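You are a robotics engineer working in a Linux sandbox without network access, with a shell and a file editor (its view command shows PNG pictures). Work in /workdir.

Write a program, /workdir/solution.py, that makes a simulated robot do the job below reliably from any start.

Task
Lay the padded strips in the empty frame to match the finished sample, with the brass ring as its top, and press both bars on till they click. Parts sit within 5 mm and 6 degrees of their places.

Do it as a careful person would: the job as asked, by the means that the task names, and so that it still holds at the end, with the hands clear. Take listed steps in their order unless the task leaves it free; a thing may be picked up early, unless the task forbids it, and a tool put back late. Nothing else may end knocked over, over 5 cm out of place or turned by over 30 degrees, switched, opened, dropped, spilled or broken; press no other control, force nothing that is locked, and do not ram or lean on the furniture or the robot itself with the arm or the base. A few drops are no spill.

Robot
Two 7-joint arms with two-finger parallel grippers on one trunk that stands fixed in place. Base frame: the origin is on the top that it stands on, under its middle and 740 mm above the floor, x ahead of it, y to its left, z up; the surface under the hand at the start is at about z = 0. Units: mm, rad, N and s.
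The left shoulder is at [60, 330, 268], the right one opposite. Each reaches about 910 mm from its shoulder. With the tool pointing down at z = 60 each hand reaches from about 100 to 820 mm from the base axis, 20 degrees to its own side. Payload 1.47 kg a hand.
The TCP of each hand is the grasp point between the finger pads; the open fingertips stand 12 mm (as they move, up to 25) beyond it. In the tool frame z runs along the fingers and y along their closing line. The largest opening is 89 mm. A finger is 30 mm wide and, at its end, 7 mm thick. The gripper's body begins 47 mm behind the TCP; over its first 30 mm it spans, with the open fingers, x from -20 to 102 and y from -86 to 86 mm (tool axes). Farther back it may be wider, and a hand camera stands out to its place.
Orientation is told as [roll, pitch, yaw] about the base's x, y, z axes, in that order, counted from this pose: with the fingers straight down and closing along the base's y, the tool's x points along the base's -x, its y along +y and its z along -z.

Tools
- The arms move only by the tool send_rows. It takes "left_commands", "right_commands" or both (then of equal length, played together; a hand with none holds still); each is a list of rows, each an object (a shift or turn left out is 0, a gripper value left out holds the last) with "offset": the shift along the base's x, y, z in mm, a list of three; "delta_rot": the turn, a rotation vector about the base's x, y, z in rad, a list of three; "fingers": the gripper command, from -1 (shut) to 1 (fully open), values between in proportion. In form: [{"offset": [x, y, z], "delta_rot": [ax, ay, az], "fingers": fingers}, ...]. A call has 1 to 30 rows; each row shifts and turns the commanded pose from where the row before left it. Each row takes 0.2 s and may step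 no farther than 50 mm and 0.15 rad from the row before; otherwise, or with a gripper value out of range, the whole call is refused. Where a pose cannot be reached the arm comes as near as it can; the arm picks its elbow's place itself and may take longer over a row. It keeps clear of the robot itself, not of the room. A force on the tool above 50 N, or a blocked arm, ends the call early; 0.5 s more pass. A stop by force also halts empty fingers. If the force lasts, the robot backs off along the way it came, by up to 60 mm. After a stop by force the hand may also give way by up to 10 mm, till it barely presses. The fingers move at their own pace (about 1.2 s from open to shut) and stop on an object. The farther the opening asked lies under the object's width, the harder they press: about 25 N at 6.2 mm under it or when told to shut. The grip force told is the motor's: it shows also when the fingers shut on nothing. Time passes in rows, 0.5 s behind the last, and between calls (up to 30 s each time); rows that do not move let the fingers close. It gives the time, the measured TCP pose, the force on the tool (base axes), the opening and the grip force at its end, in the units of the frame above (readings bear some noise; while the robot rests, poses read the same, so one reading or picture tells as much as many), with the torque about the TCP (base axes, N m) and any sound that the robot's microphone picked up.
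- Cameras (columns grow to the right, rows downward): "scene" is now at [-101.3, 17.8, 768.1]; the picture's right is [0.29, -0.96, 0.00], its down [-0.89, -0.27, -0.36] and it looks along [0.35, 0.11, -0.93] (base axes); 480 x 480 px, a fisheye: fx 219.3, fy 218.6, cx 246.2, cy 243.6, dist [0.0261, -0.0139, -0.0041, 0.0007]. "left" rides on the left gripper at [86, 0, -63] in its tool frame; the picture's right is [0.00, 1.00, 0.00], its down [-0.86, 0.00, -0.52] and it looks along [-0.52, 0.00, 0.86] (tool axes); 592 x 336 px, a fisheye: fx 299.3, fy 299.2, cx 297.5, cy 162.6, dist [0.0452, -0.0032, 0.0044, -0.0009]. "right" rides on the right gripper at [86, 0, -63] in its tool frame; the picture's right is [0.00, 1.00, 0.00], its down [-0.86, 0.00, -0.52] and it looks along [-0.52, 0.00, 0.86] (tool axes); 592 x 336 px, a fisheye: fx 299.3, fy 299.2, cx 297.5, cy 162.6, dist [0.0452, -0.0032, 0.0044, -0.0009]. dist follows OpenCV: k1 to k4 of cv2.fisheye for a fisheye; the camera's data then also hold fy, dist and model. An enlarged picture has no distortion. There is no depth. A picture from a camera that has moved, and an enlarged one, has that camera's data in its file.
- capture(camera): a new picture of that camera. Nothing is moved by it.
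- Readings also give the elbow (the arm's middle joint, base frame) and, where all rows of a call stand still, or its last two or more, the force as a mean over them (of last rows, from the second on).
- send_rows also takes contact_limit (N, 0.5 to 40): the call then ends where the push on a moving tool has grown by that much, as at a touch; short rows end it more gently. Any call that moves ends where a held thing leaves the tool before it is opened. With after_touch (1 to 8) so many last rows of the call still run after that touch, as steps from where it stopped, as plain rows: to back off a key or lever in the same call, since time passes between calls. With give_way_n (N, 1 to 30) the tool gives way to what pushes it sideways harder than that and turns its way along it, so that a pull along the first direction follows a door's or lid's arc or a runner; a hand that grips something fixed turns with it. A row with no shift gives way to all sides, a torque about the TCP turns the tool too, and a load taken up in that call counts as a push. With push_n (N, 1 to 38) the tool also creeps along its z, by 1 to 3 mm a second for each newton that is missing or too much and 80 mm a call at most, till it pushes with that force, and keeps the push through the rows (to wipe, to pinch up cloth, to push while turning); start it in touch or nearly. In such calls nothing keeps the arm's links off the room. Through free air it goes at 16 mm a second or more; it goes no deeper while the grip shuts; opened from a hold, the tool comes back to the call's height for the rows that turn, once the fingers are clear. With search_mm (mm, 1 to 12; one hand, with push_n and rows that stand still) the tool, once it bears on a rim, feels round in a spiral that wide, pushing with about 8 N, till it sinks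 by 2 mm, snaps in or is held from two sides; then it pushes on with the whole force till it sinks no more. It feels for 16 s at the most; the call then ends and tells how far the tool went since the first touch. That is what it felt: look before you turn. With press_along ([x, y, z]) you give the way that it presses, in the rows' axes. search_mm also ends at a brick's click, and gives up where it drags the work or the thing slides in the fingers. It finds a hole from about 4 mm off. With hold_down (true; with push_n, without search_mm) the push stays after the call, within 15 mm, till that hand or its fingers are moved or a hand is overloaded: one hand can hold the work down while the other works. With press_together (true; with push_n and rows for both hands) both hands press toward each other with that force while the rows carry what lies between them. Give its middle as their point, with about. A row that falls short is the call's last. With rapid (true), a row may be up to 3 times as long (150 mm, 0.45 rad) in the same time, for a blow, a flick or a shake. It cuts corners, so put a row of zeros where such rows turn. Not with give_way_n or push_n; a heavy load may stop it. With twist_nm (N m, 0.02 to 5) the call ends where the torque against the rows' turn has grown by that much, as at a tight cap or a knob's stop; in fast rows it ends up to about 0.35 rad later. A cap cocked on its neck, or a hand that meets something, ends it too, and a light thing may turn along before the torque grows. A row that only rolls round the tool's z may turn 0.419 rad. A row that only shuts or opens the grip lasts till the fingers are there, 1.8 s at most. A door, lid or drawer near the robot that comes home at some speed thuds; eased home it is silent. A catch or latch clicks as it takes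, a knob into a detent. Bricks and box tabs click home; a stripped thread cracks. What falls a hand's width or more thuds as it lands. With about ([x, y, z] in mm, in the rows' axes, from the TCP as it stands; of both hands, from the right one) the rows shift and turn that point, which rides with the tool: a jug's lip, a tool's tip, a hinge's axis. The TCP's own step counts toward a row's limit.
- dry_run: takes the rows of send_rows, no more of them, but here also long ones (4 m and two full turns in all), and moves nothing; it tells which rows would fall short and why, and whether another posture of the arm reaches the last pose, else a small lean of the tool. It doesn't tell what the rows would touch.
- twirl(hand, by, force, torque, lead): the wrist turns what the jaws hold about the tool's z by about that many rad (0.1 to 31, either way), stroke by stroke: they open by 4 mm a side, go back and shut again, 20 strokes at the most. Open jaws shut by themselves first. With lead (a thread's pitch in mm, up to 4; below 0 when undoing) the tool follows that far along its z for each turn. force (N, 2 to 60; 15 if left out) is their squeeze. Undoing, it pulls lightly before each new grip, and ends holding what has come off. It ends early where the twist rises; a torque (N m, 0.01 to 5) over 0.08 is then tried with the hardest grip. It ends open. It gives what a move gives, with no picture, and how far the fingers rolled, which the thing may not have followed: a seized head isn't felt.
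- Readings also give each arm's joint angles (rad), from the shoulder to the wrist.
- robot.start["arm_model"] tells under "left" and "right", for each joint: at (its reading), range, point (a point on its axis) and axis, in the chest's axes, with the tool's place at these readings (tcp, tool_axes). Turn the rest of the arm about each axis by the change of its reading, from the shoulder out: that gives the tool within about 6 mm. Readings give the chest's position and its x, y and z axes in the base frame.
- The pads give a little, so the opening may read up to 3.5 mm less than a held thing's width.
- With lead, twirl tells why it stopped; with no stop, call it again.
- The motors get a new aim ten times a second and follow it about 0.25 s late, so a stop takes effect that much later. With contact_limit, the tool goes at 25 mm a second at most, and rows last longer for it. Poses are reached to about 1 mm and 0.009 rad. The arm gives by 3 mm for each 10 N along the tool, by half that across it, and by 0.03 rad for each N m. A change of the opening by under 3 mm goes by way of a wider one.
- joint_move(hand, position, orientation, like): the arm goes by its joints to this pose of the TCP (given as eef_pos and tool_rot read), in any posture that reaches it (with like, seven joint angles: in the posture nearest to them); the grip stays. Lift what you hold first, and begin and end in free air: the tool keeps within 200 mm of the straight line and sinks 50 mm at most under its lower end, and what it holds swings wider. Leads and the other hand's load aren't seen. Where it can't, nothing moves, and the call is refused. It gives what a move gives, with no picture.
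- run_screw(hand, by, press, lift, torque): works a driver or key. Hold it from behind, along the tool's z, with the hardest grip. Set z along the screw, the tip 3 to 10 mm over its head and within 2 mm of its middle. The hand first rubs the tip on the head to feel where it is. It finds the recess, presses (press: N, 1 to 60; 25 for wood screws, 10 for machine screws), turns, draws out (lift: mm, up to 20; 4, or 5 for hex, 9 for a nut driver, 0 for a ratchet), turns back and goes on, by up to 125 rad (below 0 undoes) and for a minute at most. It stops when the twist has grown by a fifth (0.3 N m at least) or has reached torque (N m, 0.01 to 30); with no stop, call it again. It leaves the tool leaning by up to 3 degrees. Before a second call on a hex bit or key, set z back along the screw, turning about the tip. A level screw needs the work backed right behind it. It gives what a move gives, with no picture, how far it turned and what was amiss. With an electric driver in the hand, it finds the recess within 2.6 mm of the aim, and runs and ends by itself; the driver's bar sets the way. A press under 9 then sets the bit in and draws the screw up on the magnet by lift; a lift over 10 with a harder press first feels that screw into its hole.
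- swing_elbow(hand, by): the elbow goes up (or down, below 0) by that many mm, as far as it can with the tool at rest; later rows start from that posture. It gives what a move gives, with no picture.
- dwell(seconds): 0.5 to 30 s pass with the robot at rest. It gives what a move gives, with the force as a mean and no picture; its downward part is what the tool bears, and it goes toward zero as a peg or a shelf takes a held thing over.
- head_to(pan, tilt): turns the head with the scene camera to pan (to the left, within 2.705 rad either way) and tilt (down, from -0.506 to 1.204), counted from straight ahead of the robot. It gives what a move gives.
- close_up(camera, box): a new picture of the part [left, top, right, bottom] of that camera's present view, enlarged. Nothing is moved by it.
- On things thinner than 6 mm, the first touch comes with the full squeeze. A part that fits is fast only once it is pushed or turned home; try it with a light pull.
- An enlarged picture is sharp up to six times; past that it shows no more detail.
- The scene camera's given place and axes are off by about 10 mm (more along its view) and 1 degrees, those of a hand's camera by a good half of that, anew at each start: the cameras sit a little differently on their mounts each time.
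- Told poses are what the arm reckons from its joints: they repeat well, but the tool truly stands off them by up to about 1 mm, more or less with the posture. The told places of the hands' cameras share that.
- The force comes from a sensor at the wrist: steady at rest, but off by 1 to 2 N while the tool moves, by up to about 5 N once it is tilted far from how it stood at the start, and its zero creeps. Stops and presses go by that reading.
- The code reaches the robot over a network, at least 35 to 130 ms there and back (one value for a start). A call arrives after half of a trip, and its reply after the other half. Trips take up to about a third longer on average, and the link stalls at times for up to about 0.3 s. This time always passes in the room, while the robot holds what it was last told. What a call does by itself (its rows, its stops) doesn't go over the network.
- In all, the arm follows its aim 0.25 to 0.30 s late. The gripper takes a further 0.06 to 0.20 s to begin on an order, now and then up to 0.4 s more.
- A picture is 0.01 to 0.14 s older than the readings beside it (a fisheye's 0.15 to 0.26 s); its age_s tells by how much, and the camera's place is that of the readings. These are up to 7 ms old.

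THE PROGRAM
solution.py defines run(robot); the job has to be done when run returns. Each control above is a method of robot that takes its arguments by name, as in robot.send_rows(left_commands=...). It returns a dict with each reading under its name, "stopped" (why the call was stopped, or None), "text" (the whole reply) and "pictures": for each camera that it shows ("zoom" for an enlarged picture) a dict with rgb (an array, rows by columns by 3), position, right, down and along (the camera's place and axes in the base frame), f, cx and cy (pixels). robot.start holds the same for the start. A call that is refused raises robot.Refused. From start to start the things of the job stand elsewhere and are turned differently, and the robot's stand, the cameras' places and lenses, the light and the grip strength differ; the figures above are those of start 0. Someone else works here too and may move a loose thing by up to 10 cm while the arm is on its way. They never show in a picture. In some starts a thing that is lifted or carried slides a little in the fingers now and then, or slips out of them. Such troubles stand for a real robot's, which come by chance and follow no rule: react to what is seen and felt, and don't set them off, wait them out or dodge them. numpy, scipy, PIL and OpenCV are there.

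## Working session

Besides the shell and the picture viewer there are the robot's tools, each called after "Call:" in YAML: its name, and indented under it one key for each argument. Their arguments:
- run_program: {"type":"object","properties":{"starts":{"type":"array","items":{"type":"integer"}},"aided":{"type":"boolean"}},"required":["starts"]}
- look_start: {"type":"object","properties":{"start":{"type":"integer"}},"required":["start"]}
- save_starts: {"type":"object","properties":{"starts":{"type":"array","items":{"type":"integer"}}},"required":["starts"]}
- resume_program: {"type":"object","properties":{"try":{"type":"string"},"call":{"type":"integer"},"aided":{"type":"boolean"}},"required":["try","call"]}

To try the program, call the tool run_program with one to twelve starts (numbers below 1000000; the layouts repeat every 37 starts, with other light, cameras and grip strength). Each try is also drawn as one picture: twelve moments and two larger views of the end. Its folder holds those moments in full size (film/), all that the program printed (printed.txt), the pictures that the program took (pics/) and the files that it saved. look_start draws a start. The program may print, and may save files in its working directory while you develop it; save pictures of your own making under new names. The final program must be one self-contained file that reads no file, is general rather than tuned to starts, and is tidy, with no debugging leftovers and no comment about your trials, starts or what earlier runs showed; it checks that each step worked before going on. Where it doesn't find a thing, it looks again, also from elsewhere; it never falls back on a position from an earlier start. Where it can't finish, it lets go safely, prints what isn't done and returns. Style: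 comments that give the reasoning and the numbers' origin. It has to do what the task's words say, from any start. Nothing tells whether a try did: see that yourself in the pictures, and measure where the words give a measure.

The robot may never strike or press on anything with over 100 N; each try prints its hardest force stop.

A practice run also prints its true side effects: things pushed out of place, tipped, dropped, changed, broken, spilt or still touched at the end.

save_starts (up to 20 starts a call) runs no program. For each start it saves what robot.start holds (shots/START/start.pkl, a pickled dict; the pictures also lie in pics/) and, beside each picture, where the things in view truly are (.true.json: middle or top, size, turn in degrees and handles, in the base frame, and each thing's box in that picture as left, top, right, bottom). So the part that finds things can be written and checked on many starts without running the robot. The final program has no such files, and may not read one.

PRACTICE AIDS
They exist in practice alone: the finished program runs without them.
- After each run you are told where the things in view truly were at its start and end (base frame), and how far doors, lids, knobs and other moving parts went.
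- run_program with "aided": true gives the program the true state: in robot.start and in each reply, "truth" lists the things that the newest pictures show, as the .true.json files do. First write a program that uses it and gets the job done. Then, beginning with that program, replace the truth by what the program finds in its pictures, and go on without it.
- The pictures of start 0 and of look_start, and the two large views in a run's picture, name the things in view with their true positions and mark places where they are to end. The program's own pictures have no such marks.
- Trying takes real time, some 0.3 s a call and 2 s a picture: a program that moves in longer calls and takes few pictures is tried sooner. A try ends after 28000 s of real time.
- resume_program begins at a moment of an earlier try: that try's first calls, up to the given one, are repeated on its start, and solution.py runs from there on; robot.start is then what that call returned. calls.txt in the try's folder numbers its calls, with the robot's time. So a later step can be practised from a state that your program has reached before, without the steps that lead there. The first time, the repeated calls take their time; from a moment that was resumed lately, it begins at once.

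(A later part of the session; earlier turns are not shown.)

View /workdir/v/sc0.png

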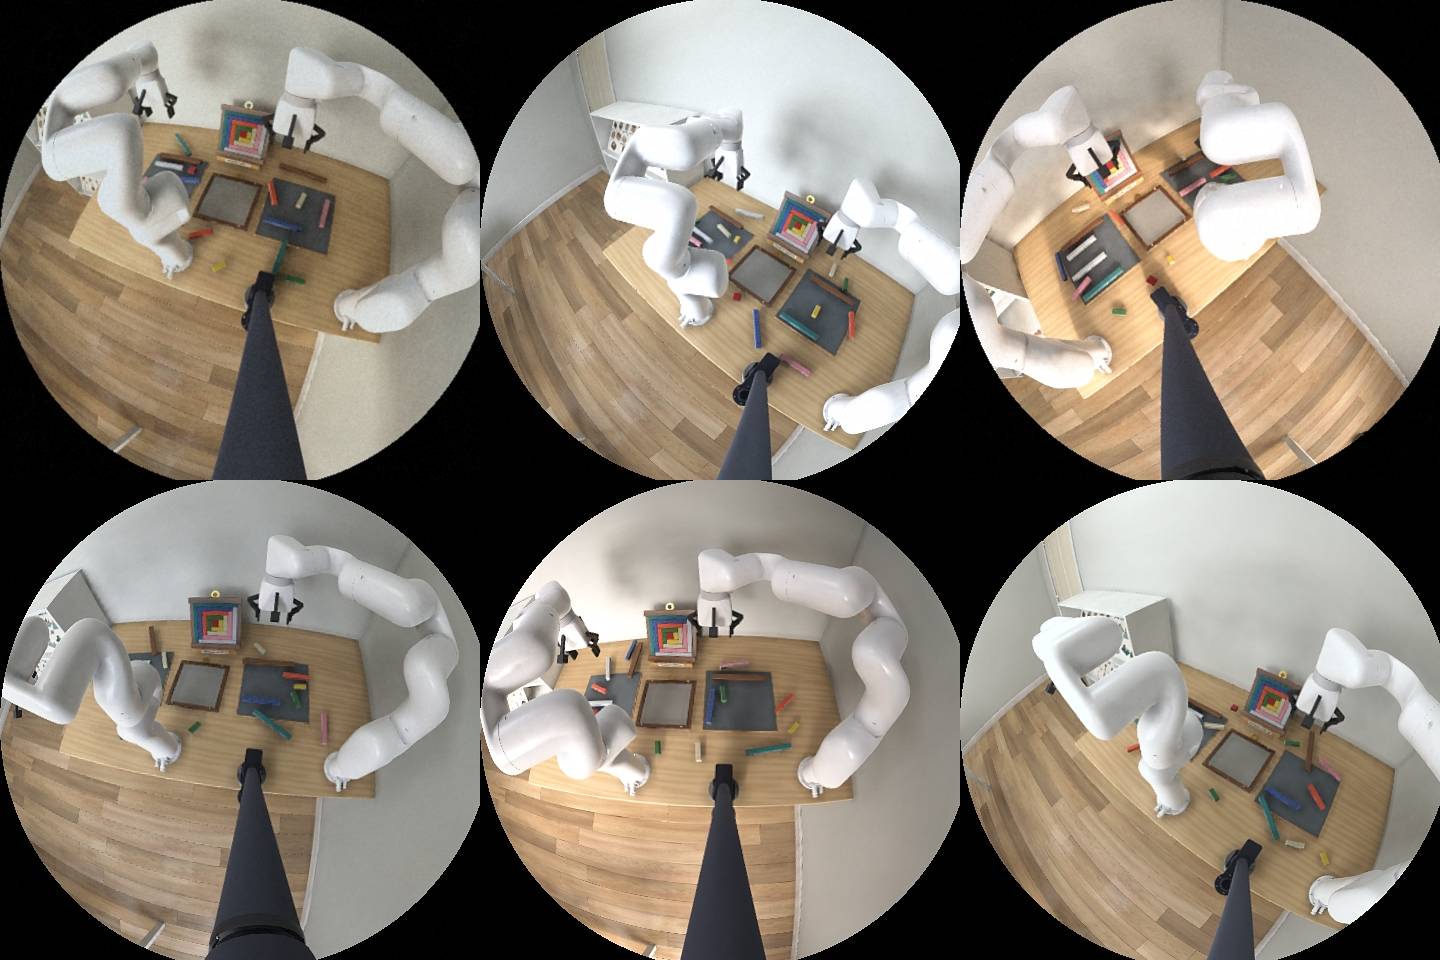

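View /workdir/v/h0.png

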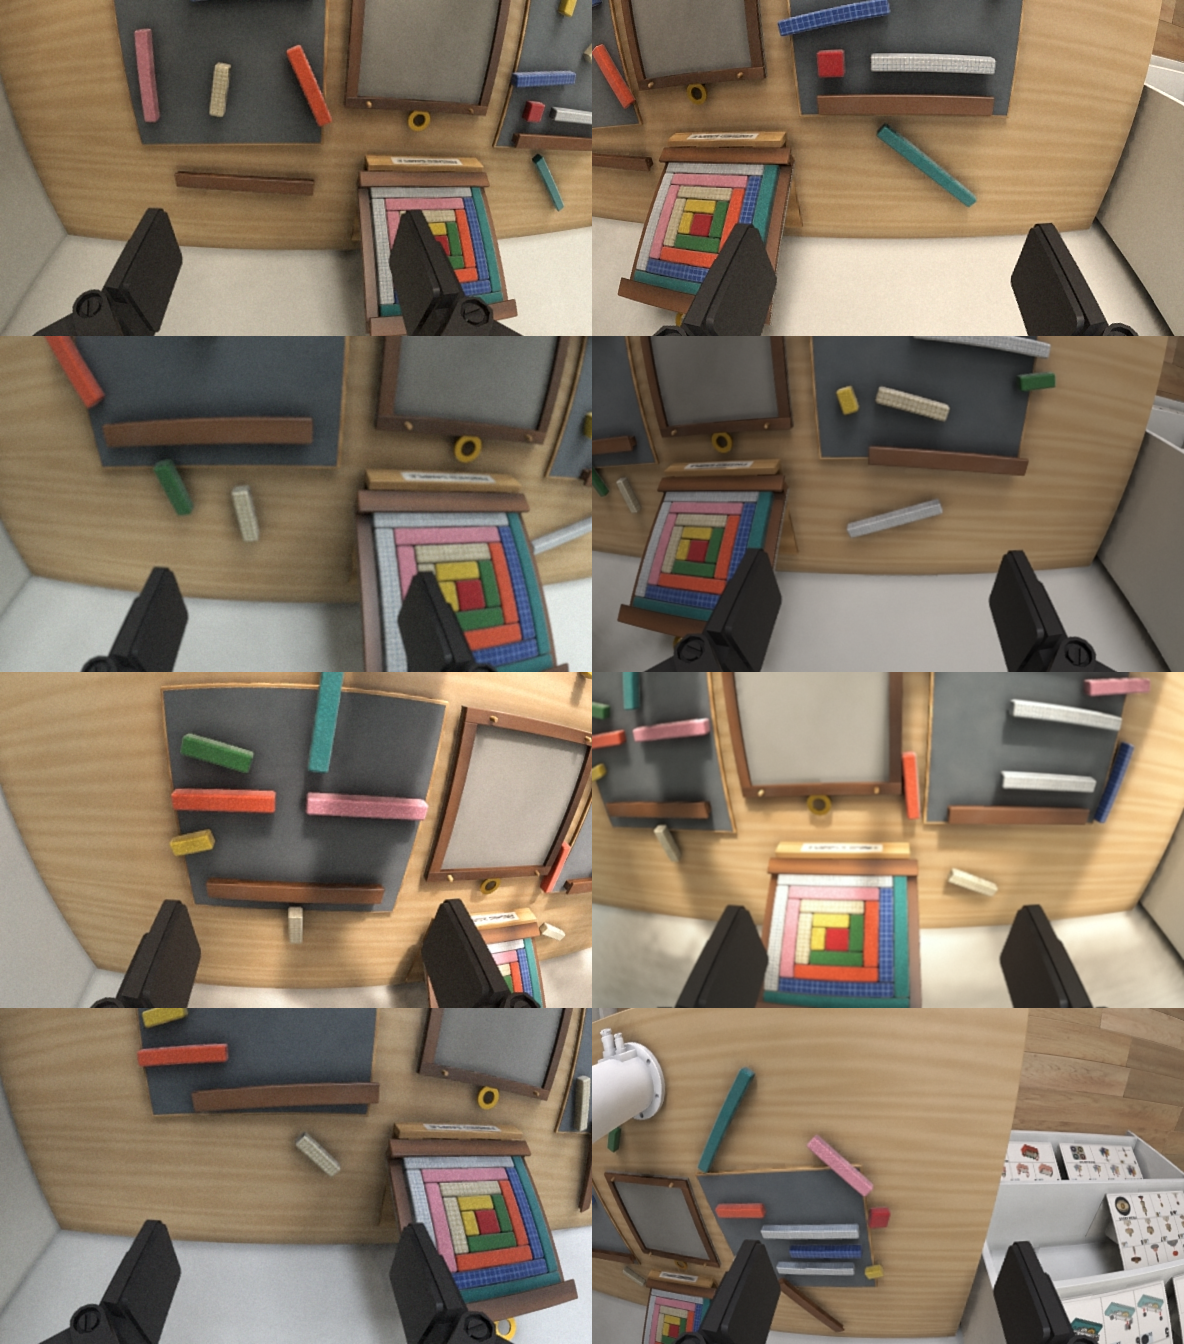

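```bash
cd /workdir; python3 - <<'E'
import pickle,json,numpy as np
import matplotlib
E
python3 - <<'E'
import pickle,json,numpy as np,collections
names=collections.Counter()
for s in range(37):
    T={}
    for c in ['scene','left','right']:
        t=json.load(open(f'shots/{s}/pics/000_{c}.true.json'))
        for x in t['things']: T[(x['name'],tuple(x['centre']))]=x
    d=pickle.load(open(f'shots/{s}/start.pkl','rb'))
    fr=[x for x in T.values() if 'frame' in x['name']][0]
    P=np.array([x['centre'] for x in T.values()])
    for x in T.values(): names[(x['name'],x['size'][0])]+=1
    print(s,len(T),fr['centre'],fr['yaw'],'x',P[:,0].min(),P[:,0].max(),'y',P[:,1].min(),P[:,1].max(),'tilts',[(int(x['size'][0]),x['tilt'],x['foot_top_z'][1]) for x in T.values() if x['tilt']>12 or x['foot_top_z'][1]>34],d['left_eef_pos'],d['right_eef_pos'],d['left_tool_rot'][2],d['right_tool_rot'][2])
print(names)
E
pip list 2>/dev/null
```

```text
0 16 [355.0, 225.0, 11.0] -91.0 x 68.0 592.0 y -161.0 633.0 tilts [] [439.5, 501.4, 321.8] [389.9, 41.4, 325.0] -0.001 -0.001
1 16 [366.0, 230.0, 11.0] -90.0 x 113.0 611.0 y -87.0 663.0 tilts [] [426.9, 472.3, 319.0] [461.3, 37.2, 236.1] 0.0 0.0
2 16 [367.0, -170.0, 11.0] -90.0 x 60.0 622.0 y -577.0 273.0 tilts [(92, 90, 20.0), (132, 19, 30.0)] [384.1, -76.9, 324.3] [300.1, -447.6, 240.6] 0.002 0.005
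3 16 [361.0, 259.0, 11.0] -94.0 x 142.0 567.0 y -264.0 712.0 tilts [(32, 18, 26.0)] [81.4, 729.9, 316.0] [462.7, -14.6, 294.3] 0.0 0.0
4 16 [359.0, 237.0, 11.0] -92.0 x 117.0 655.0 y -268.0 610.0 tilts [(132, 90, 20.0)] [368.4, 463.5, 306.8] [461.3, 31.2, 271.8] 0.002 0.0
5 16 [372.0, 224.0, 11.0] -89.0 x 137.0 586.0 y -262.0 642.0 tilts [] [68.0, 730.5, 335.5] [389.2, 48.9, 334.1] 0.0 0.0
6 16 [382.0, -170.0, 11.0] -90.0 x 121.0 527.0 y -660.0 227.0 tilts [] [461.3, -37.7, 215.8] [413.2, -458.4, 283.0] 0.0 0.0
7 16 [354.0, -278.0, 11.0] -88.0 x 140.0 638.0 y -731.0 150.0 tilts [] [454.7, -85.9, 246.9] [185.5, -710.0, 314.4] 0.0 -0.001
8 16 [367.0, 137.0, 11.0] -89.0 x 89.0 481.0 y -386.0 576.0 tilts [(32, 90, 20.0), (172, 20, 32.0), (52, 90, 20.0), (72, 90, 20.0)] [411.0, 212.9, 259.1] [382.3, -84.3, 288.5] 0.0 0.0
9 16 [347.0, -171.0, 11.0] -94.0 x 96.0 629.0 y -666.0 182.0 tilts [] [389.5, -39.5, 330.3] [359.1, -473.7, 345.6] 0.0 0.0
10 16 [383.0, -165.0, 11.0] -88.0 x 44.0 667.0 y -583.0 276.0 tilts [(172, 16, 33.0)] [390.2, -34.2, 311.5] [386.7, -510.8, 303.6] -0.002 0.0
11 16 [366.0, 130.0, 11.0] -90.0 x 142.0 599.0 y -342.0 540.0 tilts [(52, 90, 20.0)] [417.5, 199.4, 261.6] [364.3, -144.2, 334.5] 0.002 0.0
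12 16 [365.0, 228.0, 11.0] -91.0 x 116.0 437.0 y -251.0 588.0 tilts [] [410.0, 492.4, 286.0] [461.2, 37.8, 247.2] 0.0 -0.002
13 16 [353.0, -275.0, 11.0] -89.0 x 117.0 561.0 y -718.0 154.0 tilts [(52, 14, 30.0)] [461.1, -34.4, 216.0] [68.3, -730.5, 269.8] 0.0 0.0
14 16 [367.0, 230.0, 11.0] -90.0 x 118.0 437.0 y -187.0 582.0 tilts [(52, 90, 20.0)] [426.4, 501.9, 284.8] [461.8, 25.1, 283.0] -0.002 0.0
15 16 [366.0, 180.0, 11.0] -90.0 x 147.0 664.0 y -208.0 664.0 tilts [] [443.7, 401.2, 263.3] [461.5, 44.0, 244.6] 0.0 -0.001
16 16 [367.0, 80.0, 11.0] -90.0 x 154.0 581.0 y -414.0 461.0 tilts [] [459.4, 273.8, 256.5] [446.3, -121.4, 260.9] 0.0 0.0
17 16 [367.0, -170.0, 11.0] -90.0 x 139.0 617.0 y -661.0 242.0 tilts [(92, 90, 20.0)] [461.8, -38.4, 247.1] [429.5, -475.7, 283.1] 0.002 0.0
18 16 [361.0, -265.0, 11.0] -88.0 x 125.0 592.0 y -686.0 164.0 tilts [] [461.9, -24.1, 313.9] [432.2, -483.6, 251.1] 0.001 0.001
19 16 [370.0, -179.0, 11.0] -89.0 x 49.0 605.0 y -550.0 235.0 tilts [] [390.3, -31.7, 333.9] [341.3, -523.6, 346.0] 0.002 0.0
20 16 [395.0, 29.0, 11.0] 2.0 x 101.0 582.0 y -373.0 388.0 tilts [(32, 15, 27.0)] [460.9, 186.4, 281.0] [370.0, -128.9, 308.0] 0.002 -0.002
21 16 [374.0, -265.0, 11.0] -93.0 x 109.0 571.0 y -772.0 150.0 tilts [] [458.5, -60.2, 260.9] [401.6, -499.8, 318.3] 0.0 0.0
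22 16 [359.0, -170.0, 11.0] -87.0 x 138.0 654.0 y -604.0 182.0 tilts [] [463.1, -13.4, 251.6] [354.4, -534.1, 338.0] 0.002 0.002
23 16 [369.0, 244.0, 11.0] -94.0 x 104.0 539.0 y -269.0 685.0 tilts [(152, 17, 30.0), (72, 90, 20.0)] [427.5, 477.4, 269.6] [462.5, -2.3, 319.0] 0.0 0.0
24 16 [378.0, 124.0, 11.0] -88.0 x 71.0 574.0 y -274.0 503.0 tilts [] [277.7, 666.0, 236.6] [390.3, -32.2, 277.3] 0.0 0.002
25 16 [316.0, 180.0, 11.0] -90.0 x 72.0 568.0 y -237.0 532.0 tilts [] [202.3, 704.5, 250.7] [390.4, 33.0, 280.3] 0.002 -0.002
26 16 [367.0, 130.0, 11.0] -90.0 x 85.0 655.0 y -381.0 568.0 tilts [(32, 25, 32.0), (152, 13, 30.0)] [416.0, 467.5, 255.3] [390.0, 34.9, 323.7] 0.0 0.002
27 16 [378.0, -277.0, 11.0] -94.0 x 97.0 592.0 y -688.0 157.0 tilts [] [390.3, -30.1, 278.1] [185.9, -709.9, 298.5] 0.0 0.0
28 16 [366.0, -170.0, 11.0] -90.0 x 68.0 616.0 y -633.0 252.0 tilts [] [455.0, -83.3, 250.8] [388.4, -509.6, 279.4] 0.0 0.0
29 16 [359.0, -155.0, 11.0] -90.0 x 93.0 615.0 y -553.0 311.0 tilts [] [460.0, -50.0, 257.3] [397.6, -502.6, 275.0] 0.0 0.0
30 16 [381.0, -71.0, 11.0] -87.0 x 72.0 607.0 y -496.0 319.0 tilts [] [528.8, -20.9, 277.2] [420.2, -380.4, 291.3] 0.0 -0.002
31 16 [367.0, 230.0, 11.0] -90.0 x 122.0 578.0 y -209.0 689.0 tilts [(132, 90, 20.0)] [424.0, 411.5, 250.2] [461.8, -18.4, 286.0] 0.0 0.002
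32 16 [382.0, 234.0, 11.0] -89.0 x 56.0 645.0 y -187.0 711.0 tilts [] [392.3, 408.5, 290.3] [462.1, 24.3, 343.9] 0.002 0.002
33 16 [373.0, -165.0, 11.0] -87.0 x 127.0 656.0 y -635.0 240.0 tilts [] [388.7, -47.9, 317.9] [396.4, -504.9, 288.9] 0.0 0.0
34 16 [367.0, -270.0, 11.0] -90.0 x 84.0 587.0 y -742.0 178.0 tilts [] [454.7, -88.1, 258.4] [438.4, -476.3, 315.3] 0.002 -0.002
35 16 [356.0, -166.0, 11.0] -90.0 x 67.0 616.0 y -465.0 209.0 tilts [(52, 90, 20.0)] [389.0, -46.0, 302.4] [338.8, -511.5, 345.8] 0.0 0.0
36 16 [366.0, 230.0, 11.0] -90.0 x 94.0 598.0 y -223.0 676.0 tilts [] [358.3, 451.8, 345.0] [455.3, 82.4, 286.7] 0.0 0.002
Counter({('patchwork frame', 225.0): 37, ('long padded strip', 192.0): 37, ('short padded strip', 112.0): 37, ('short padded strip', 92.0): 37, ('long padded strip', 172.0): 37, ('short padded strip', 132.0): 37, ('long padded strip', 92.0): 37, ('short padded strip', 152.0): 37, ('padded square', 32.0): 37, ('short padded strip', 172.0): 37, ('long padded strip', 52.0): 37, ('long padded strip', 152.0): 37, ('short padded strip', 72.0): 37, ('long padded strip', 132.0): 37, ('short padded strip', 32.0): 36, ('short padded strip', 52.0): 35, ('long padded strip', 112.0): 3})Traceback (most recent call last):
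  File "<stdin>", line 2, in <module>
ModuleNotFoundError: No module named 'matplotlib'
```

```bash
cd /workdir; cat > geo.py <<'E'
import numpy as np, cv2
def project(cam,P):
    P=np.asarray(P,float)-np.asarray(cam['position'],float)
    x=P@np.asarray(cam['right']);y=P@np.asarray(cam['down']);z=P@np.asarray(cam['along'])
    fy=cam.get('fy',cam['f'])
    if cam.get('model')=='fisheye':
        r=np.hypot(x,y)+1e-9; th=np.arctan2(r,z); k=cam['dist']; t2=th*th
        td=th*(1+t2*(k[0]+t2*(k[1]+t2*(k[2]+t2*k[3]))))
        return np.stack([cam['cx']+cam['f']*td*x/r,cam['cy']+fy*td*y/r],-1)
    return np.stack([cam['cx']+cam['f']*x/z,cam['cy']+fy*y/z],-1)
def ortho(cam,x0,x1,y0,y1,z,res):
    xs=np.arange(x1,x0,-res);ys=np.arange(y1,y0,-res)
    X,Y=np.meshgrid(xs,ys,indexing='ij')
    uv=project(cam,np.stack([X,Y,np.full_like(X,z)],-1)).astype(np.float32)
    return cv2.remap(cam['rgb'],uv[...,0],uv[...,1],cv2.INTER_CUBIC)
E
python3 - <<'E'
import cv2,numpy as np,pickle
from geo import *
for g in range(3):
    ims=[]
    for s in range(g*12+1,g*12+13):
        d=pickle.load(open(f'shots/{s}/start.pkl','rb'))
        im=ortho(d['pictures']['scene'],-100,900,-850,850,10,3.2)[...,::-1].copy()
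        cv2.putText(im,str(s),(5,20),0,0.7,(0,0,255),2)
        ims.append(im)
    cv2.imwrite(f'v/sc{g}.png',np.vstack([np.hstack(ims[i*3:i*3+3]) for i in range(4)]))
E
```

```text
(no output)
```

View /workdir/v/sc0.png

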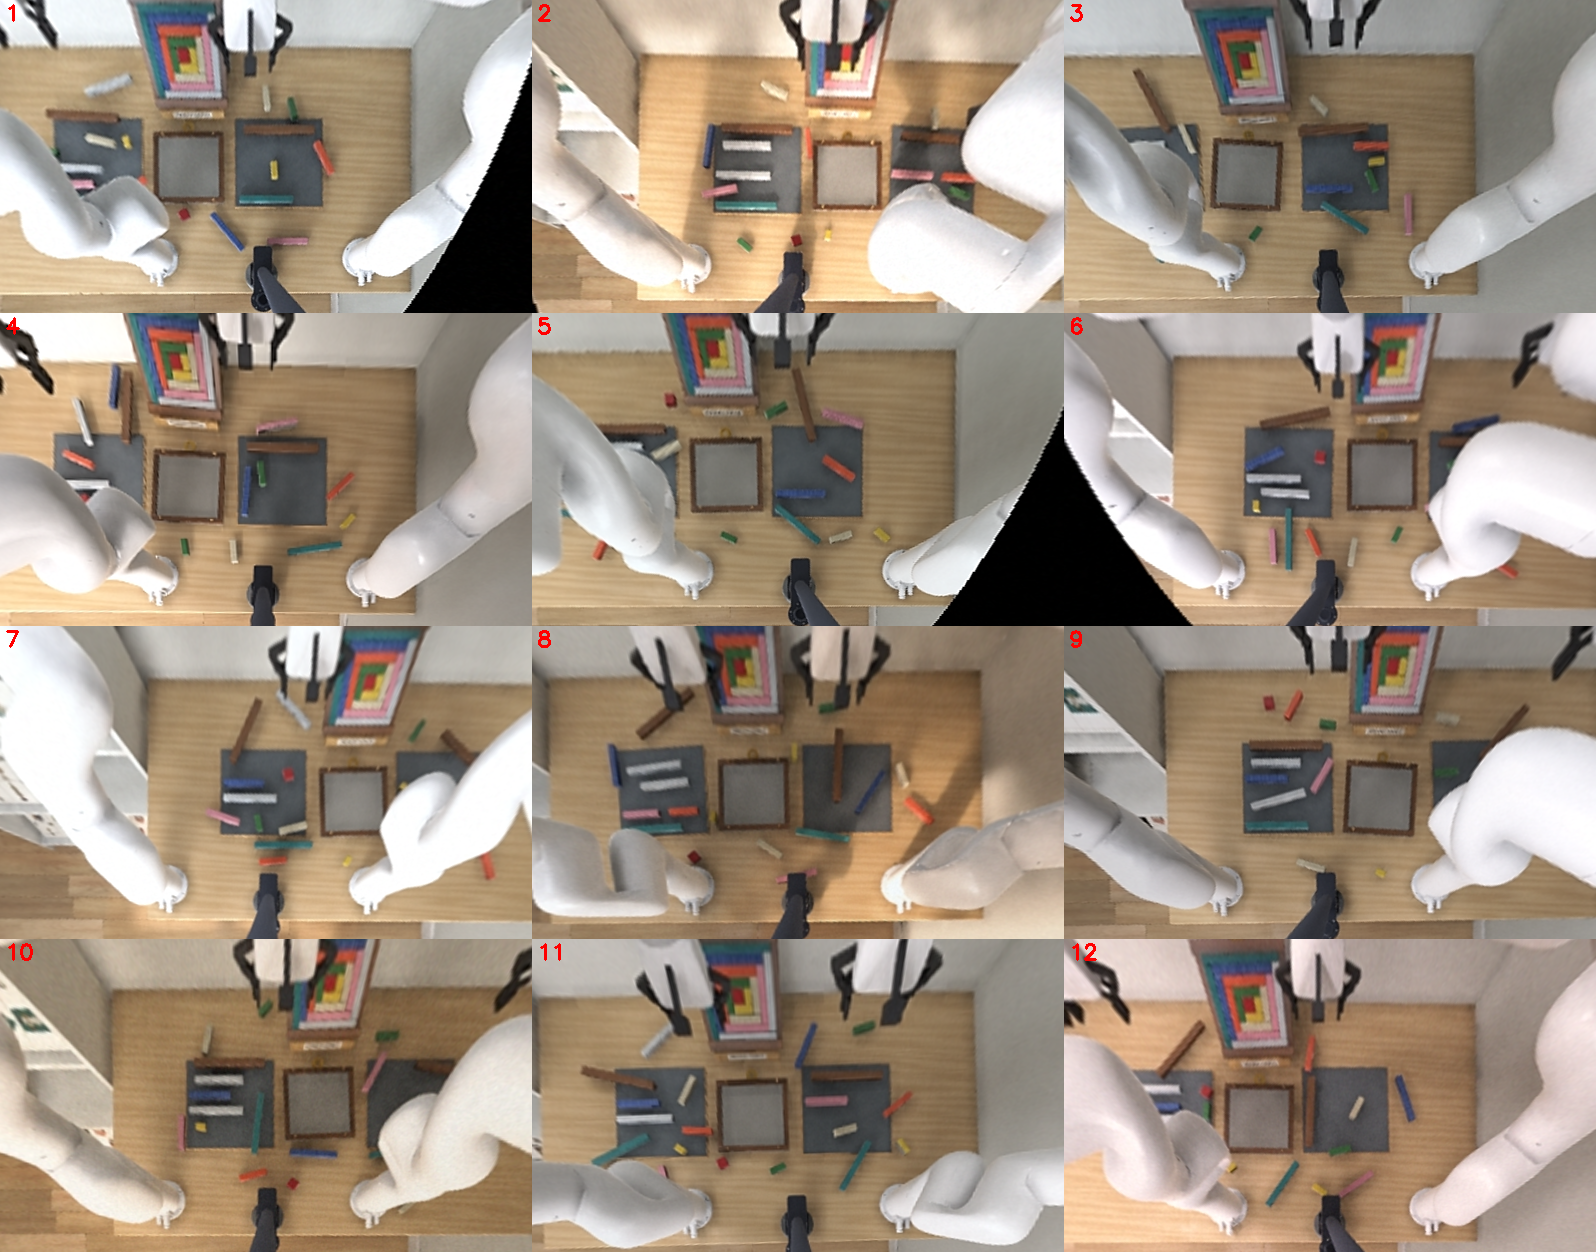

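View /workdir/v/sc1.png

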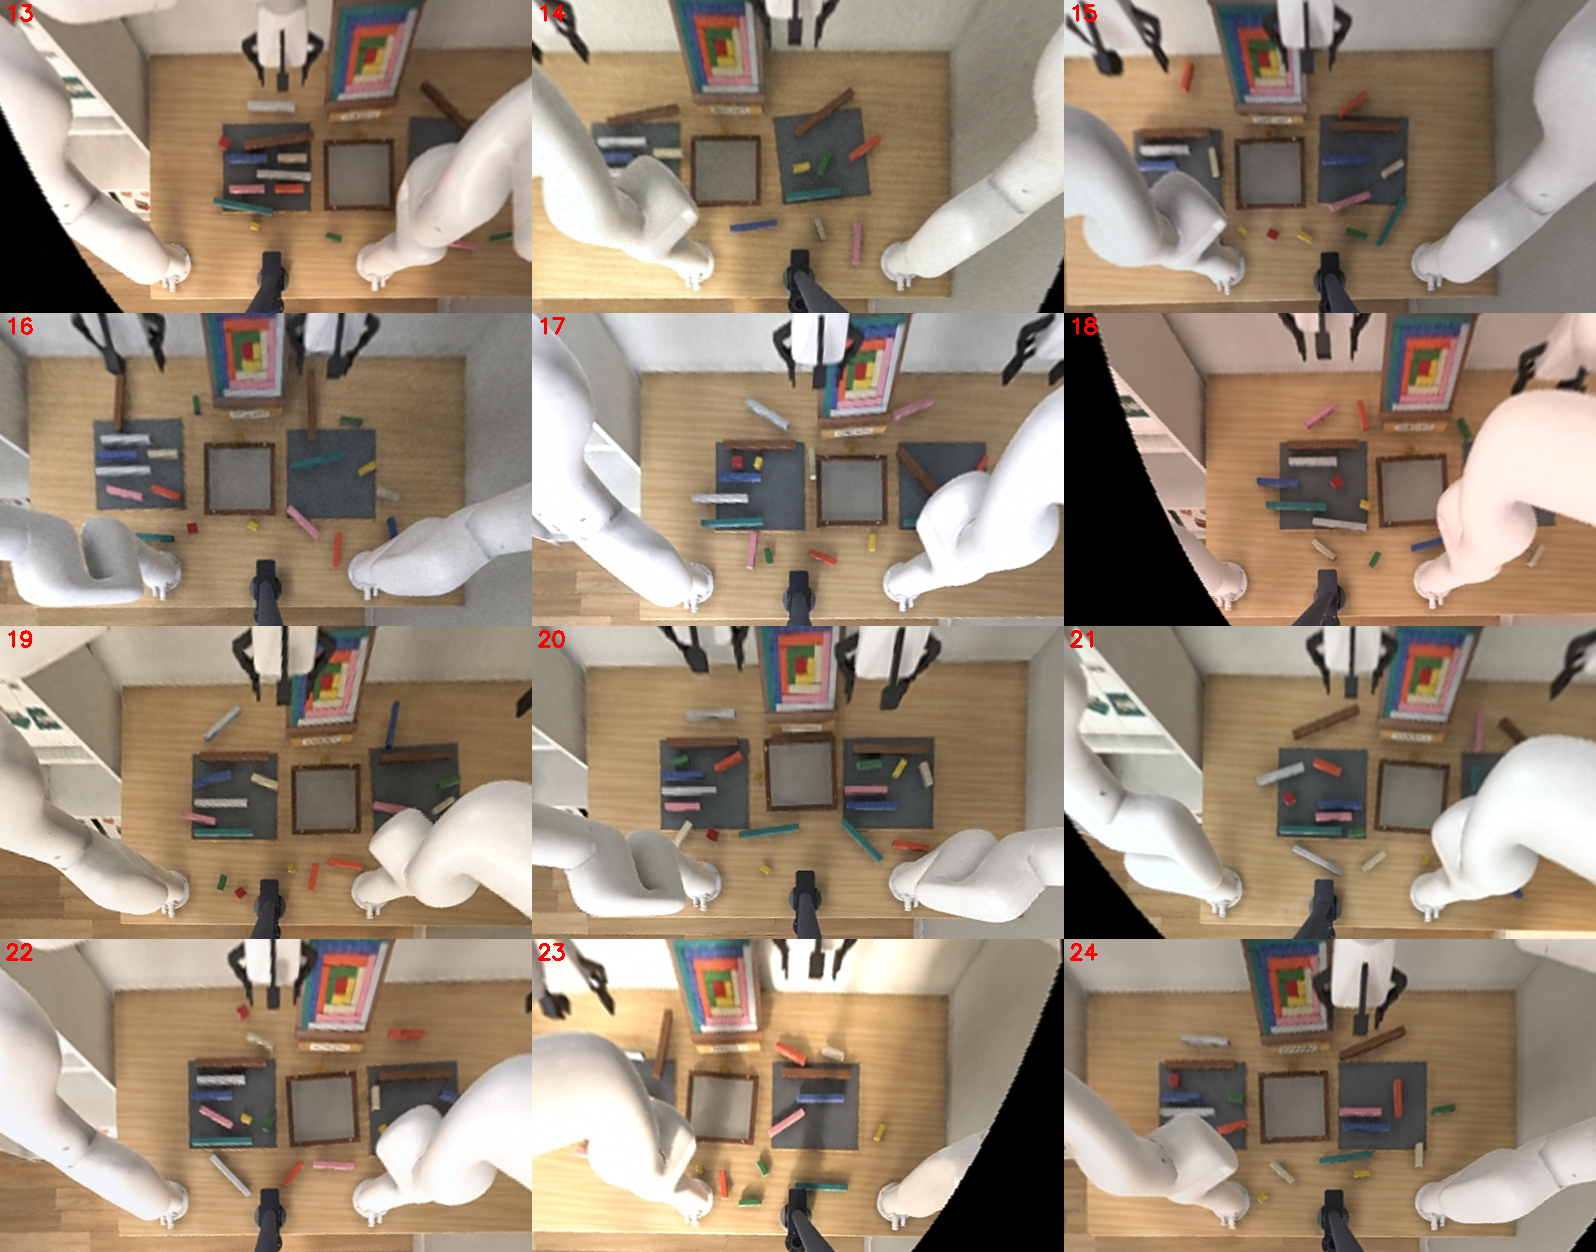

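View /workdir/v/sc2.png

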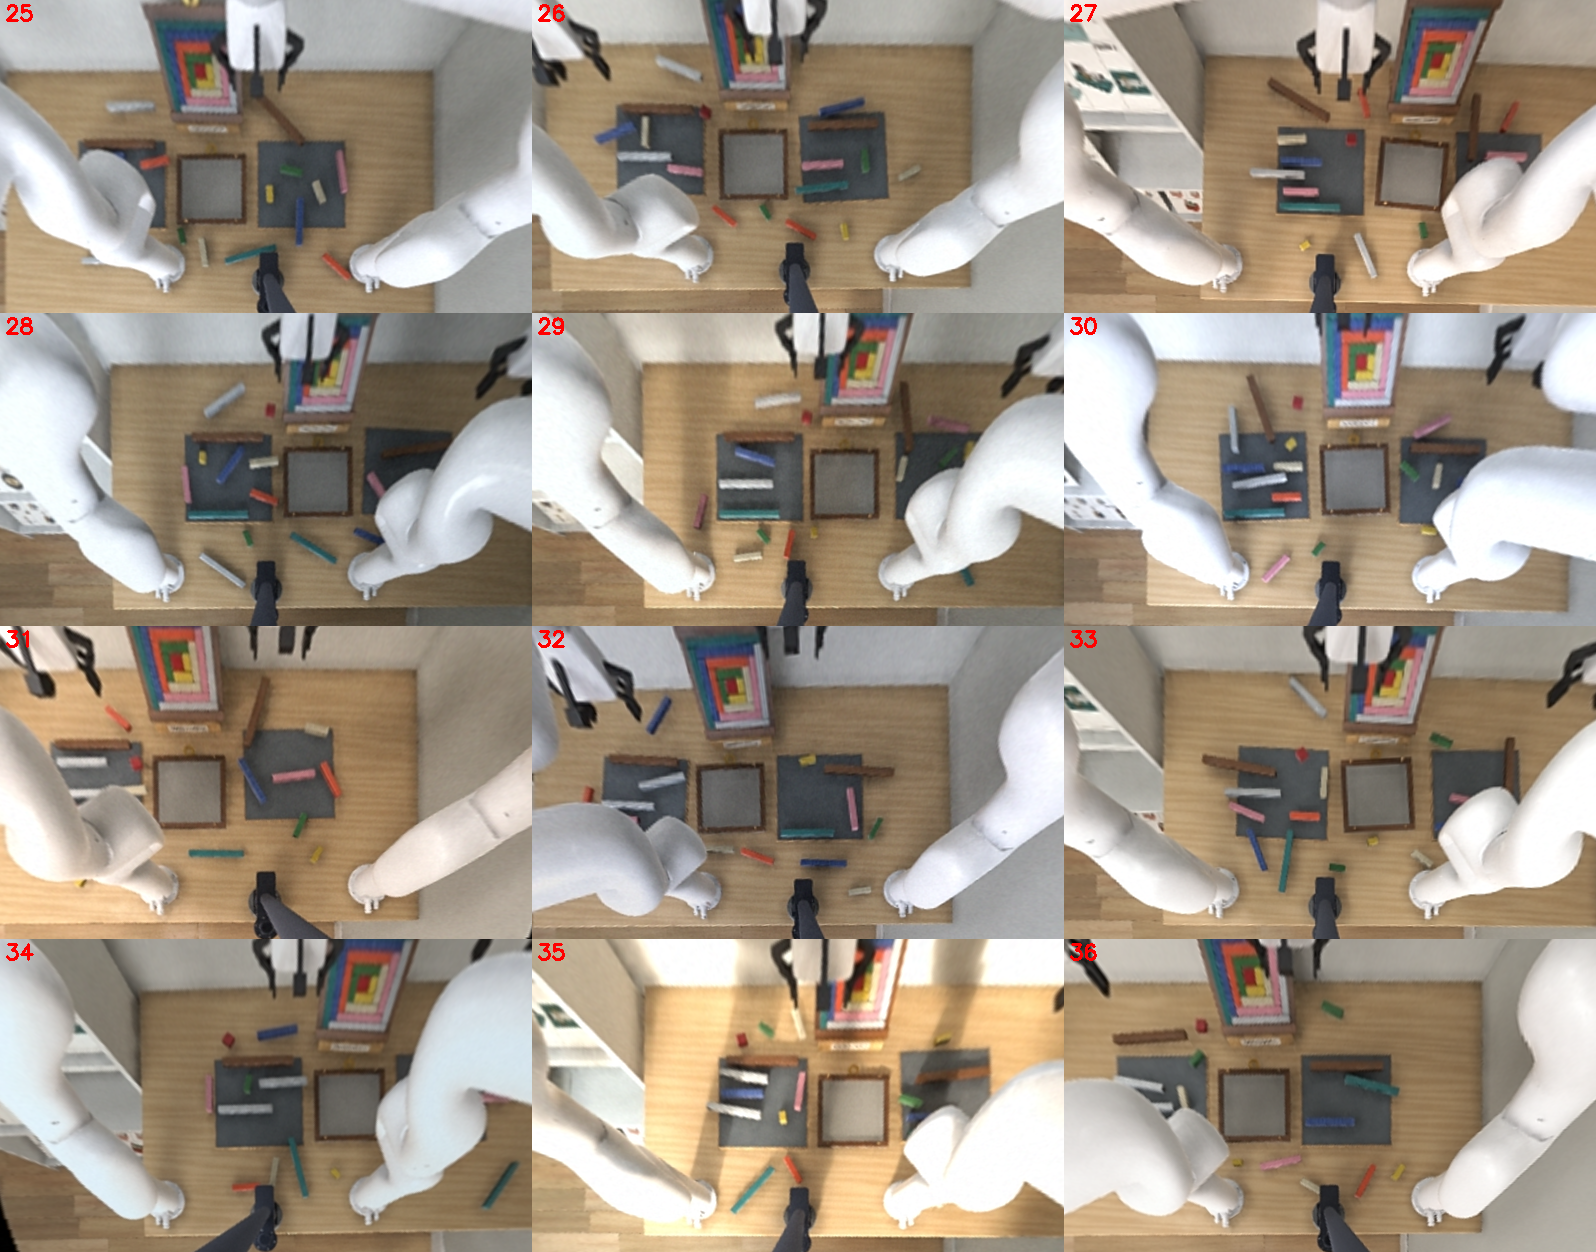

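```bash
cd /workdir; cat > solution.py <<'E'
import numpy as np, pickle, time
from scipy.spatial.transform import Rotation as Rot
def run(robot):
    st={'r':robot.start}
    log=[]
    def go(hand,pos,rpy,f=None):
        r=st['r']
        p=np.array(r[hand+'_eef_pos']);R=Rot.from_euler('xyz',r[hand+'_tool_rot'])
        d=np.array(pos)-p; rv=(Rot.from_euler('xyz',rpy)*R.inv()).as_rotvec()
        n=int(max(np.linalg.norm(d)/40,np.linalg.norm(rv)/0.13,1))+1
        rows=[dict(offset=(d/n).tolist(),delta_rot=(rv/n).tolist()) for i in range(n)]
        if f is not None: rows[0]['fingers']=f
        t=time.time()
        st['r']=r=robot.send_rows(**{hand+'_commands':rows})
        print(r['text'],list(r['pictures']),time.time()-t)
    def cap(h,box=None):
        t=time.time()
        r=robot.capture(camera=h) if box is None else robot.close_up(camera=h,box=box)
        print('CAP',r['text'],time.time()-t,{k:{a:(b if a!='rgb' else b.shape) for a,b in p.items()} for k,p in r['pictures'].items()})
        log.append(r)
    go('right',[390,-200,325],[0,0,0])
    go('left',[400,400,330],[0,0,0])
    go('left',[350,225,200],[0,0,0])
    cap('left')
    cap('left',[148,0,444,168])
    go('left',[400,225,200],[0,0,0])
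    cap('left',[200,170,400,336])
    go('left',[420,300,70],[0,0,0])
    cap('left')
    cap('left',[200,20,400,200])
    cap('scene',[170,90,290,240])
    print(robot.dry_run(left_commands=[dict(offset=[0,-700,0])]))
    pickle.dump(log,open('log.pkl','wb'))
E
```

```text
(no output)
```

Call:
run_program:
  starts: [0]

```text
start 0: the program ran to its end; ended at 8 s after 12 calls; force stops 0; side effects: none; picture: runs/004_start0/film.png
truly, at the start (base frame, mm): patchwork frame middle [355.0, 225.0, 11.0], turned -91.0 degrees; long padded strip middle [592.0, 559.0, 9.0], turned -131.0 degrees; short padded strip middle [260.0, 447.0, 17.0], turned 169.0 degrees; short padded strip middle [293.0, 633.0, 17.0], turned -11.0 degrees; short padded strip middle [165.0, 275.0, 9.0], turned 121.0 degrees; long padded strip middle [167.0, 506.0, 9.0], turned -94.0 degrees; short padded strip middle [195.0, 377.0, 12.0], turned -145.0 degrees; short padded strip middle [380.0, 433.0, 17.0], turned 99.0 degrees; long padded strip middle [298.0, 553.0, 17.0], turned -39.0 degrees; short padded strip middle [437.0, 552.0, 17.0], turned -90.0 degrees; padded square middle [437.0, 428.0, 17.0], turned -90.0 degrees; short padded strip middle [149.0, -28.0, 13.0], turned -5.0 degrees; long padded strip middle [68.0, 164.0, 9.0], turned 141.0 degrees; long padded strip middle [293.0, -8.0, 17.0], turned -90.0 degrees; short padded strip middle [422.0, -57.0, 17.0], turned -13.0 degrees; long padded strip middle [397.0, -161.0, 17.0], turned -4.0 degrees
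truly, at the end (base frame, mm): patchwork frame middle [355.0, 225.0, 11.0], turned -91.0 degrees; long padded strip middle [592.0, 559.0, 9.0], turned -131.0 degrees; short padded strip middle [260.0, 447.0, 17.0], turned 169.0 degrees; short padded strip middle [165.0, 275.0, 9.0], turned 121.0 degrees; short padded strip middle [195.0, 377.0, 12.0], turned -145.0 degrees; short padded strip middle [380.0, 433.0, 17.0], turned 99.0 degrees; long padded strip middle [298.0, 553.0, 17.0], turned -39.0 degrees; short padded strip middle [437.0, 552.0, 17.0], turned -90.0 degrees; padded square middle [437.0, 428.0, 17.0], turned -90.0 degrees; short padded strip middle [149.0, -28.0, 13.0], turned -5.0 degrees; long padded strip middle [68.0, 164.0, 9.0], turned 141.0 degrees; long padded strip middle [293.0, -8.0, 17.0], turned -90.0 degrees; short padded strip middle [422.0, -57.0, 17.0], turned -13.0 degrees; long padded strip middle [397.0, -161.0, 17.0], turned -4.0 degrees; long padded strip middle [419.0, 63.0, 17.0], turned 23.0 degrees; long padded strip middle [100.0, -103.0, 9.0], turned 91.0 degrees
9541626 {'zoom': {'position': array([314.1, 224.6, 263.2]), 'right': array([ 0.0019,  1.    , -0.0089]), 'down': array([0.857 , 0.003 , 0.5153]), 'along': array([ 0.5154, -0.0086, -0.8569]), 'f': 769.5, 'cx': 287.9, 'cy': 29.2, 'age_s': 0.239, 'rgb': (592, 592, 3)}}
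time: 7.7
left_eef_pos: [419.5, 300.0, 70.5]
left_tool_rot: [0.002, 0.0, -0.002]
left_ft_force: [0.0, 0.0, 0.3]
left_wrist_torque: [0.01, 0.0, 0.0]
left_gripper_width: 88.8
left_grip_force: 0.0
left_joint angles: [-1.309, -0.361, 1.449, 2.601, 0.592, 0.675, 2.789]
left_elbow: [85.0, 222.0, 544.0]
right_eef_pos: [389.9, -200.0, 325.0]
right_tool_rot: [0.0, 0.0, -0.001]
right_ft_force: [0.1, 0.1, -0.5]
right_wrist_torque: [-0.01, 0.02, 0.01]
right_gripper_width: 88.8
right_grip_force: 0.0
right_joint angles: [0.578, -0.429, -0.162, 2.173, -0.068, 1.395, -2.697]
right_elbow: [1.8, -378.0, 556.0]
left joints allow a turn about the tool's z of: [6.109, -0.524]
chest position: [0.0, -0.0, 268.0]
chest axes: [[1.0, 0.0, 0.0], [0.0, 1.0, 0.0], [0.0, 0.0, 1.0]]
head pan, tilt: [0.295, 1.201] [] 2.2541775703430176
CAP taken 1.559906005859375 {'left': {'position': array([333.4, 300. , 133.3]), 'right': array([0.002 , 1.    , 0.0018]), 'down': array([ 0.8548, -0.0027,  0.5189]), 'along': array([ 5.189e-01,  5.000e-04, -8.548e-01]), 'f': 299.3, 'cx': 297.5, 'cy': 162.6, 'fy': 299.2, 'dist': array([ 0.0452, -0.0032,  0.0044, -0.0009]), 'model': 'fisheye', 'age_s': 0.226, 'rgb': (336, 592, 3)}}
CAP 2.67 times; it has an f, cx and cy of its own 1.0402312278747559 {'zoom': {'position': array([333.4, 300.1, 133.3]), 'right': array([0.0018, 1.    , 0.0023]), 'down': array([ 0.8545, -0.0027,  0.5194]), 'along': array([ 0.5194,  0.001 , -0.8545]), 'f': 798.2, 'cx': 288.0, 'cy': 455.4, 'age_s': 0.209, 'rgb': (592, 592, 3)}}
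CAP 2.54 times; it has an f, cx and cy of its own 1.1383380889892578 {'zoom': {'position': array([-101.2,   17.9,  768.1]), 'right': array([ 0.2915, -0.9566,  0.    ]), 'down': array([-0.8916, -0.2717, -0.3624]), 'along': array([ 0.3466,  0.1056, -0.932 ]), 'f': 556.2, 'cx': 293.7, 'cy': 489.0, 'age_s': 0.251, 'rgb': (480, 480, 3)}}
{'stopped': None, 'text': "left hand would fall short: row 1 (row 1: the arm would meet the robot's body; short by 425.0 mm and 0.0 rad; no clear posture reaches the last pose from here)", 'left hand would fall short': "row 1 (row 1: the arm would meet the robot's body; short by 425.0 mm and 0.0 rad; no clear posture reaches the last pose from here)", 'pictures': {}}
```

```bash
cd /workdir; ls -R runs/004_start0; cat runs/004_start0/calls.txt; grep -v -E "^(right|chest|head|left_(ft|wr|gr|el))" runs/004_start0/printed.txt | cut -c1-200 | head -60
```

```text
runs/004_start0:
calls.txt
film
film.png
log.pkl
pics
printed.txt
solution.py

runs/004_start0/film:
00_0s.png
01_0s.png
02_0s.png
03_5s.png
04_5s.png
05_5s.png
06_5s.png
07_5s.png
08_5s.png
09_8s.png
10_8s.png
11_8s.png

runs/004_start0/pics:
000_left.json
000_left.png
000_right.json
000_right.png
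000_scene.json
000_scene.png
005_left.json
005_left.png
006_zoom.json
006_zoom.png
008_zoom.json
008_zoom.png
010_left.json
010_left.png
011_zoom.json
011_zoom.png
012_zoom.json
012_zoom.png
1 2.0 s send_rows
2 3.2 s send_rows
3 5.1 s send_rows
4 5.2 s capture
5 5.2 s close_up
6 6.2 s send_rows
7 6.3 s close_up
8 7.7 s send_rows
9 7.7 s capture
10 7.8 s close_up
11 7.8 s close_up
12 7.9 s dry_run
time: 2.0
left_eef_pos: [439.6, 501.3, 321.5]
left_tool_rot: [0.0, -0.002, 0.0]
left_joint angles: [-0.909, -0.239, 0.428, 1.998, 0.101, 1.36, 2.628]
the right forearm leant on something, up to 17 N
time: 3.2
left_eef_pos: [400.0, 399.5, 329.8]
left_tool_rot: [0.003, -0.004, 0.0]
left_joint angles: [-0.805, -0.518, 0.463, 2.176, 0.222, 1.436, 2.716]
left joints allow a turn about the tool's z of: [6.283, -1.396]
the right forearm leant on something, up to 15 N
time: 5.1
left_eef_pos: [350.3, 225.8, 200.2]
left_tool_rot: [0.002, 0.002, 0.001]
left_joint angles: [-0.665, -0.85, 0.86, 2.571, 0.635, 1.276, 2.92]
left joints allow a turn about the tool's z of: [6.283, -0.349]
CAP taken 2.3199822902679443 {'left': {'position': array([264.7, 225.8, 263.3]), 'right': array([0.0017, 1.    , 0.0012]), 'down': array([ 0.8563, -0.0021,  0.5165]), 'along': array([ 0.5165,  0.    ,
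CAP 1.68 times; it has an f, cx and cy of its own 1.3635327816009521 {'zoom': {'position': array([264.7, 225.9, 263.3]), 'right': array([1.8e-03, 1.0e+00, 8.0e-04]), 'down': array([ 0.8563, -0.002 ,  
time: 6.2
left_eef_pos: [399.9, 223.9, 199.9]
left_tool_rot: [-0.009, 0.004, -0.002]
left_joint angles: [-0.845, -0.695, 0.995, 2.436, 0.621, 1.208, 2.916]
left joints allow a turn about the tool's z of: [6.283, -0.524]
CAP 2.57 times; it has an f, cx and cy of its own 1.610180139541626 {'zoom': {'position': array([314.1, 224.6, 263.2]), 'right': array([ 0.0019,  1.    , -0.0089]), 'down': array([0.857 , 0.003 , 0.51
time: 7.7
left_eef_pos: [419.5, 300.0, 70.5]
left_tool_rot: [0.002, 0.0, -0.002]
left_joint angles: [-1.309, -0.361, 1.449, 2.601, 0.592, 0.675, 2.789]
left joints allow a turn about the tool's z of: [6.109, -0.524]
CAP taken 1.559906005859375 {'left': {'position': array([333.4, 300. , 133.3]), 'right': array([0.002 , 1.    , 0.0018]), 'down': array([ 0.8548, -0.0027,  0.5189]), 'along': array([ 5.189e-01,  5.000
CAP 2.67 times; it has an f, cx and cy of its own 1.0402312278747559 {'zoom': {'position': array([333.4, 300.1, 133.3]), 'right': array([0.0018, 1.    , 0.0023]), 'down': array([ 0.8545, -0.0027,  0.5
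CAP 2.54 times; it has an f, cx and cy of its own 1.1383380889892578 {'zoom': {'position': array([-101.2,   17.9,  768.1]), 'right': array([ 0.2915, -0.9566,  0.    ]), 'down': array([-0.8916, -0.2717
{'stopped': None, 'text': "left hand would fall short: row 1 (row 1: the arm would meet the robot's body; short by 425.0 mm and 0.0 rad; no clear posture reaches the last pose from here)", 'left hand 
```

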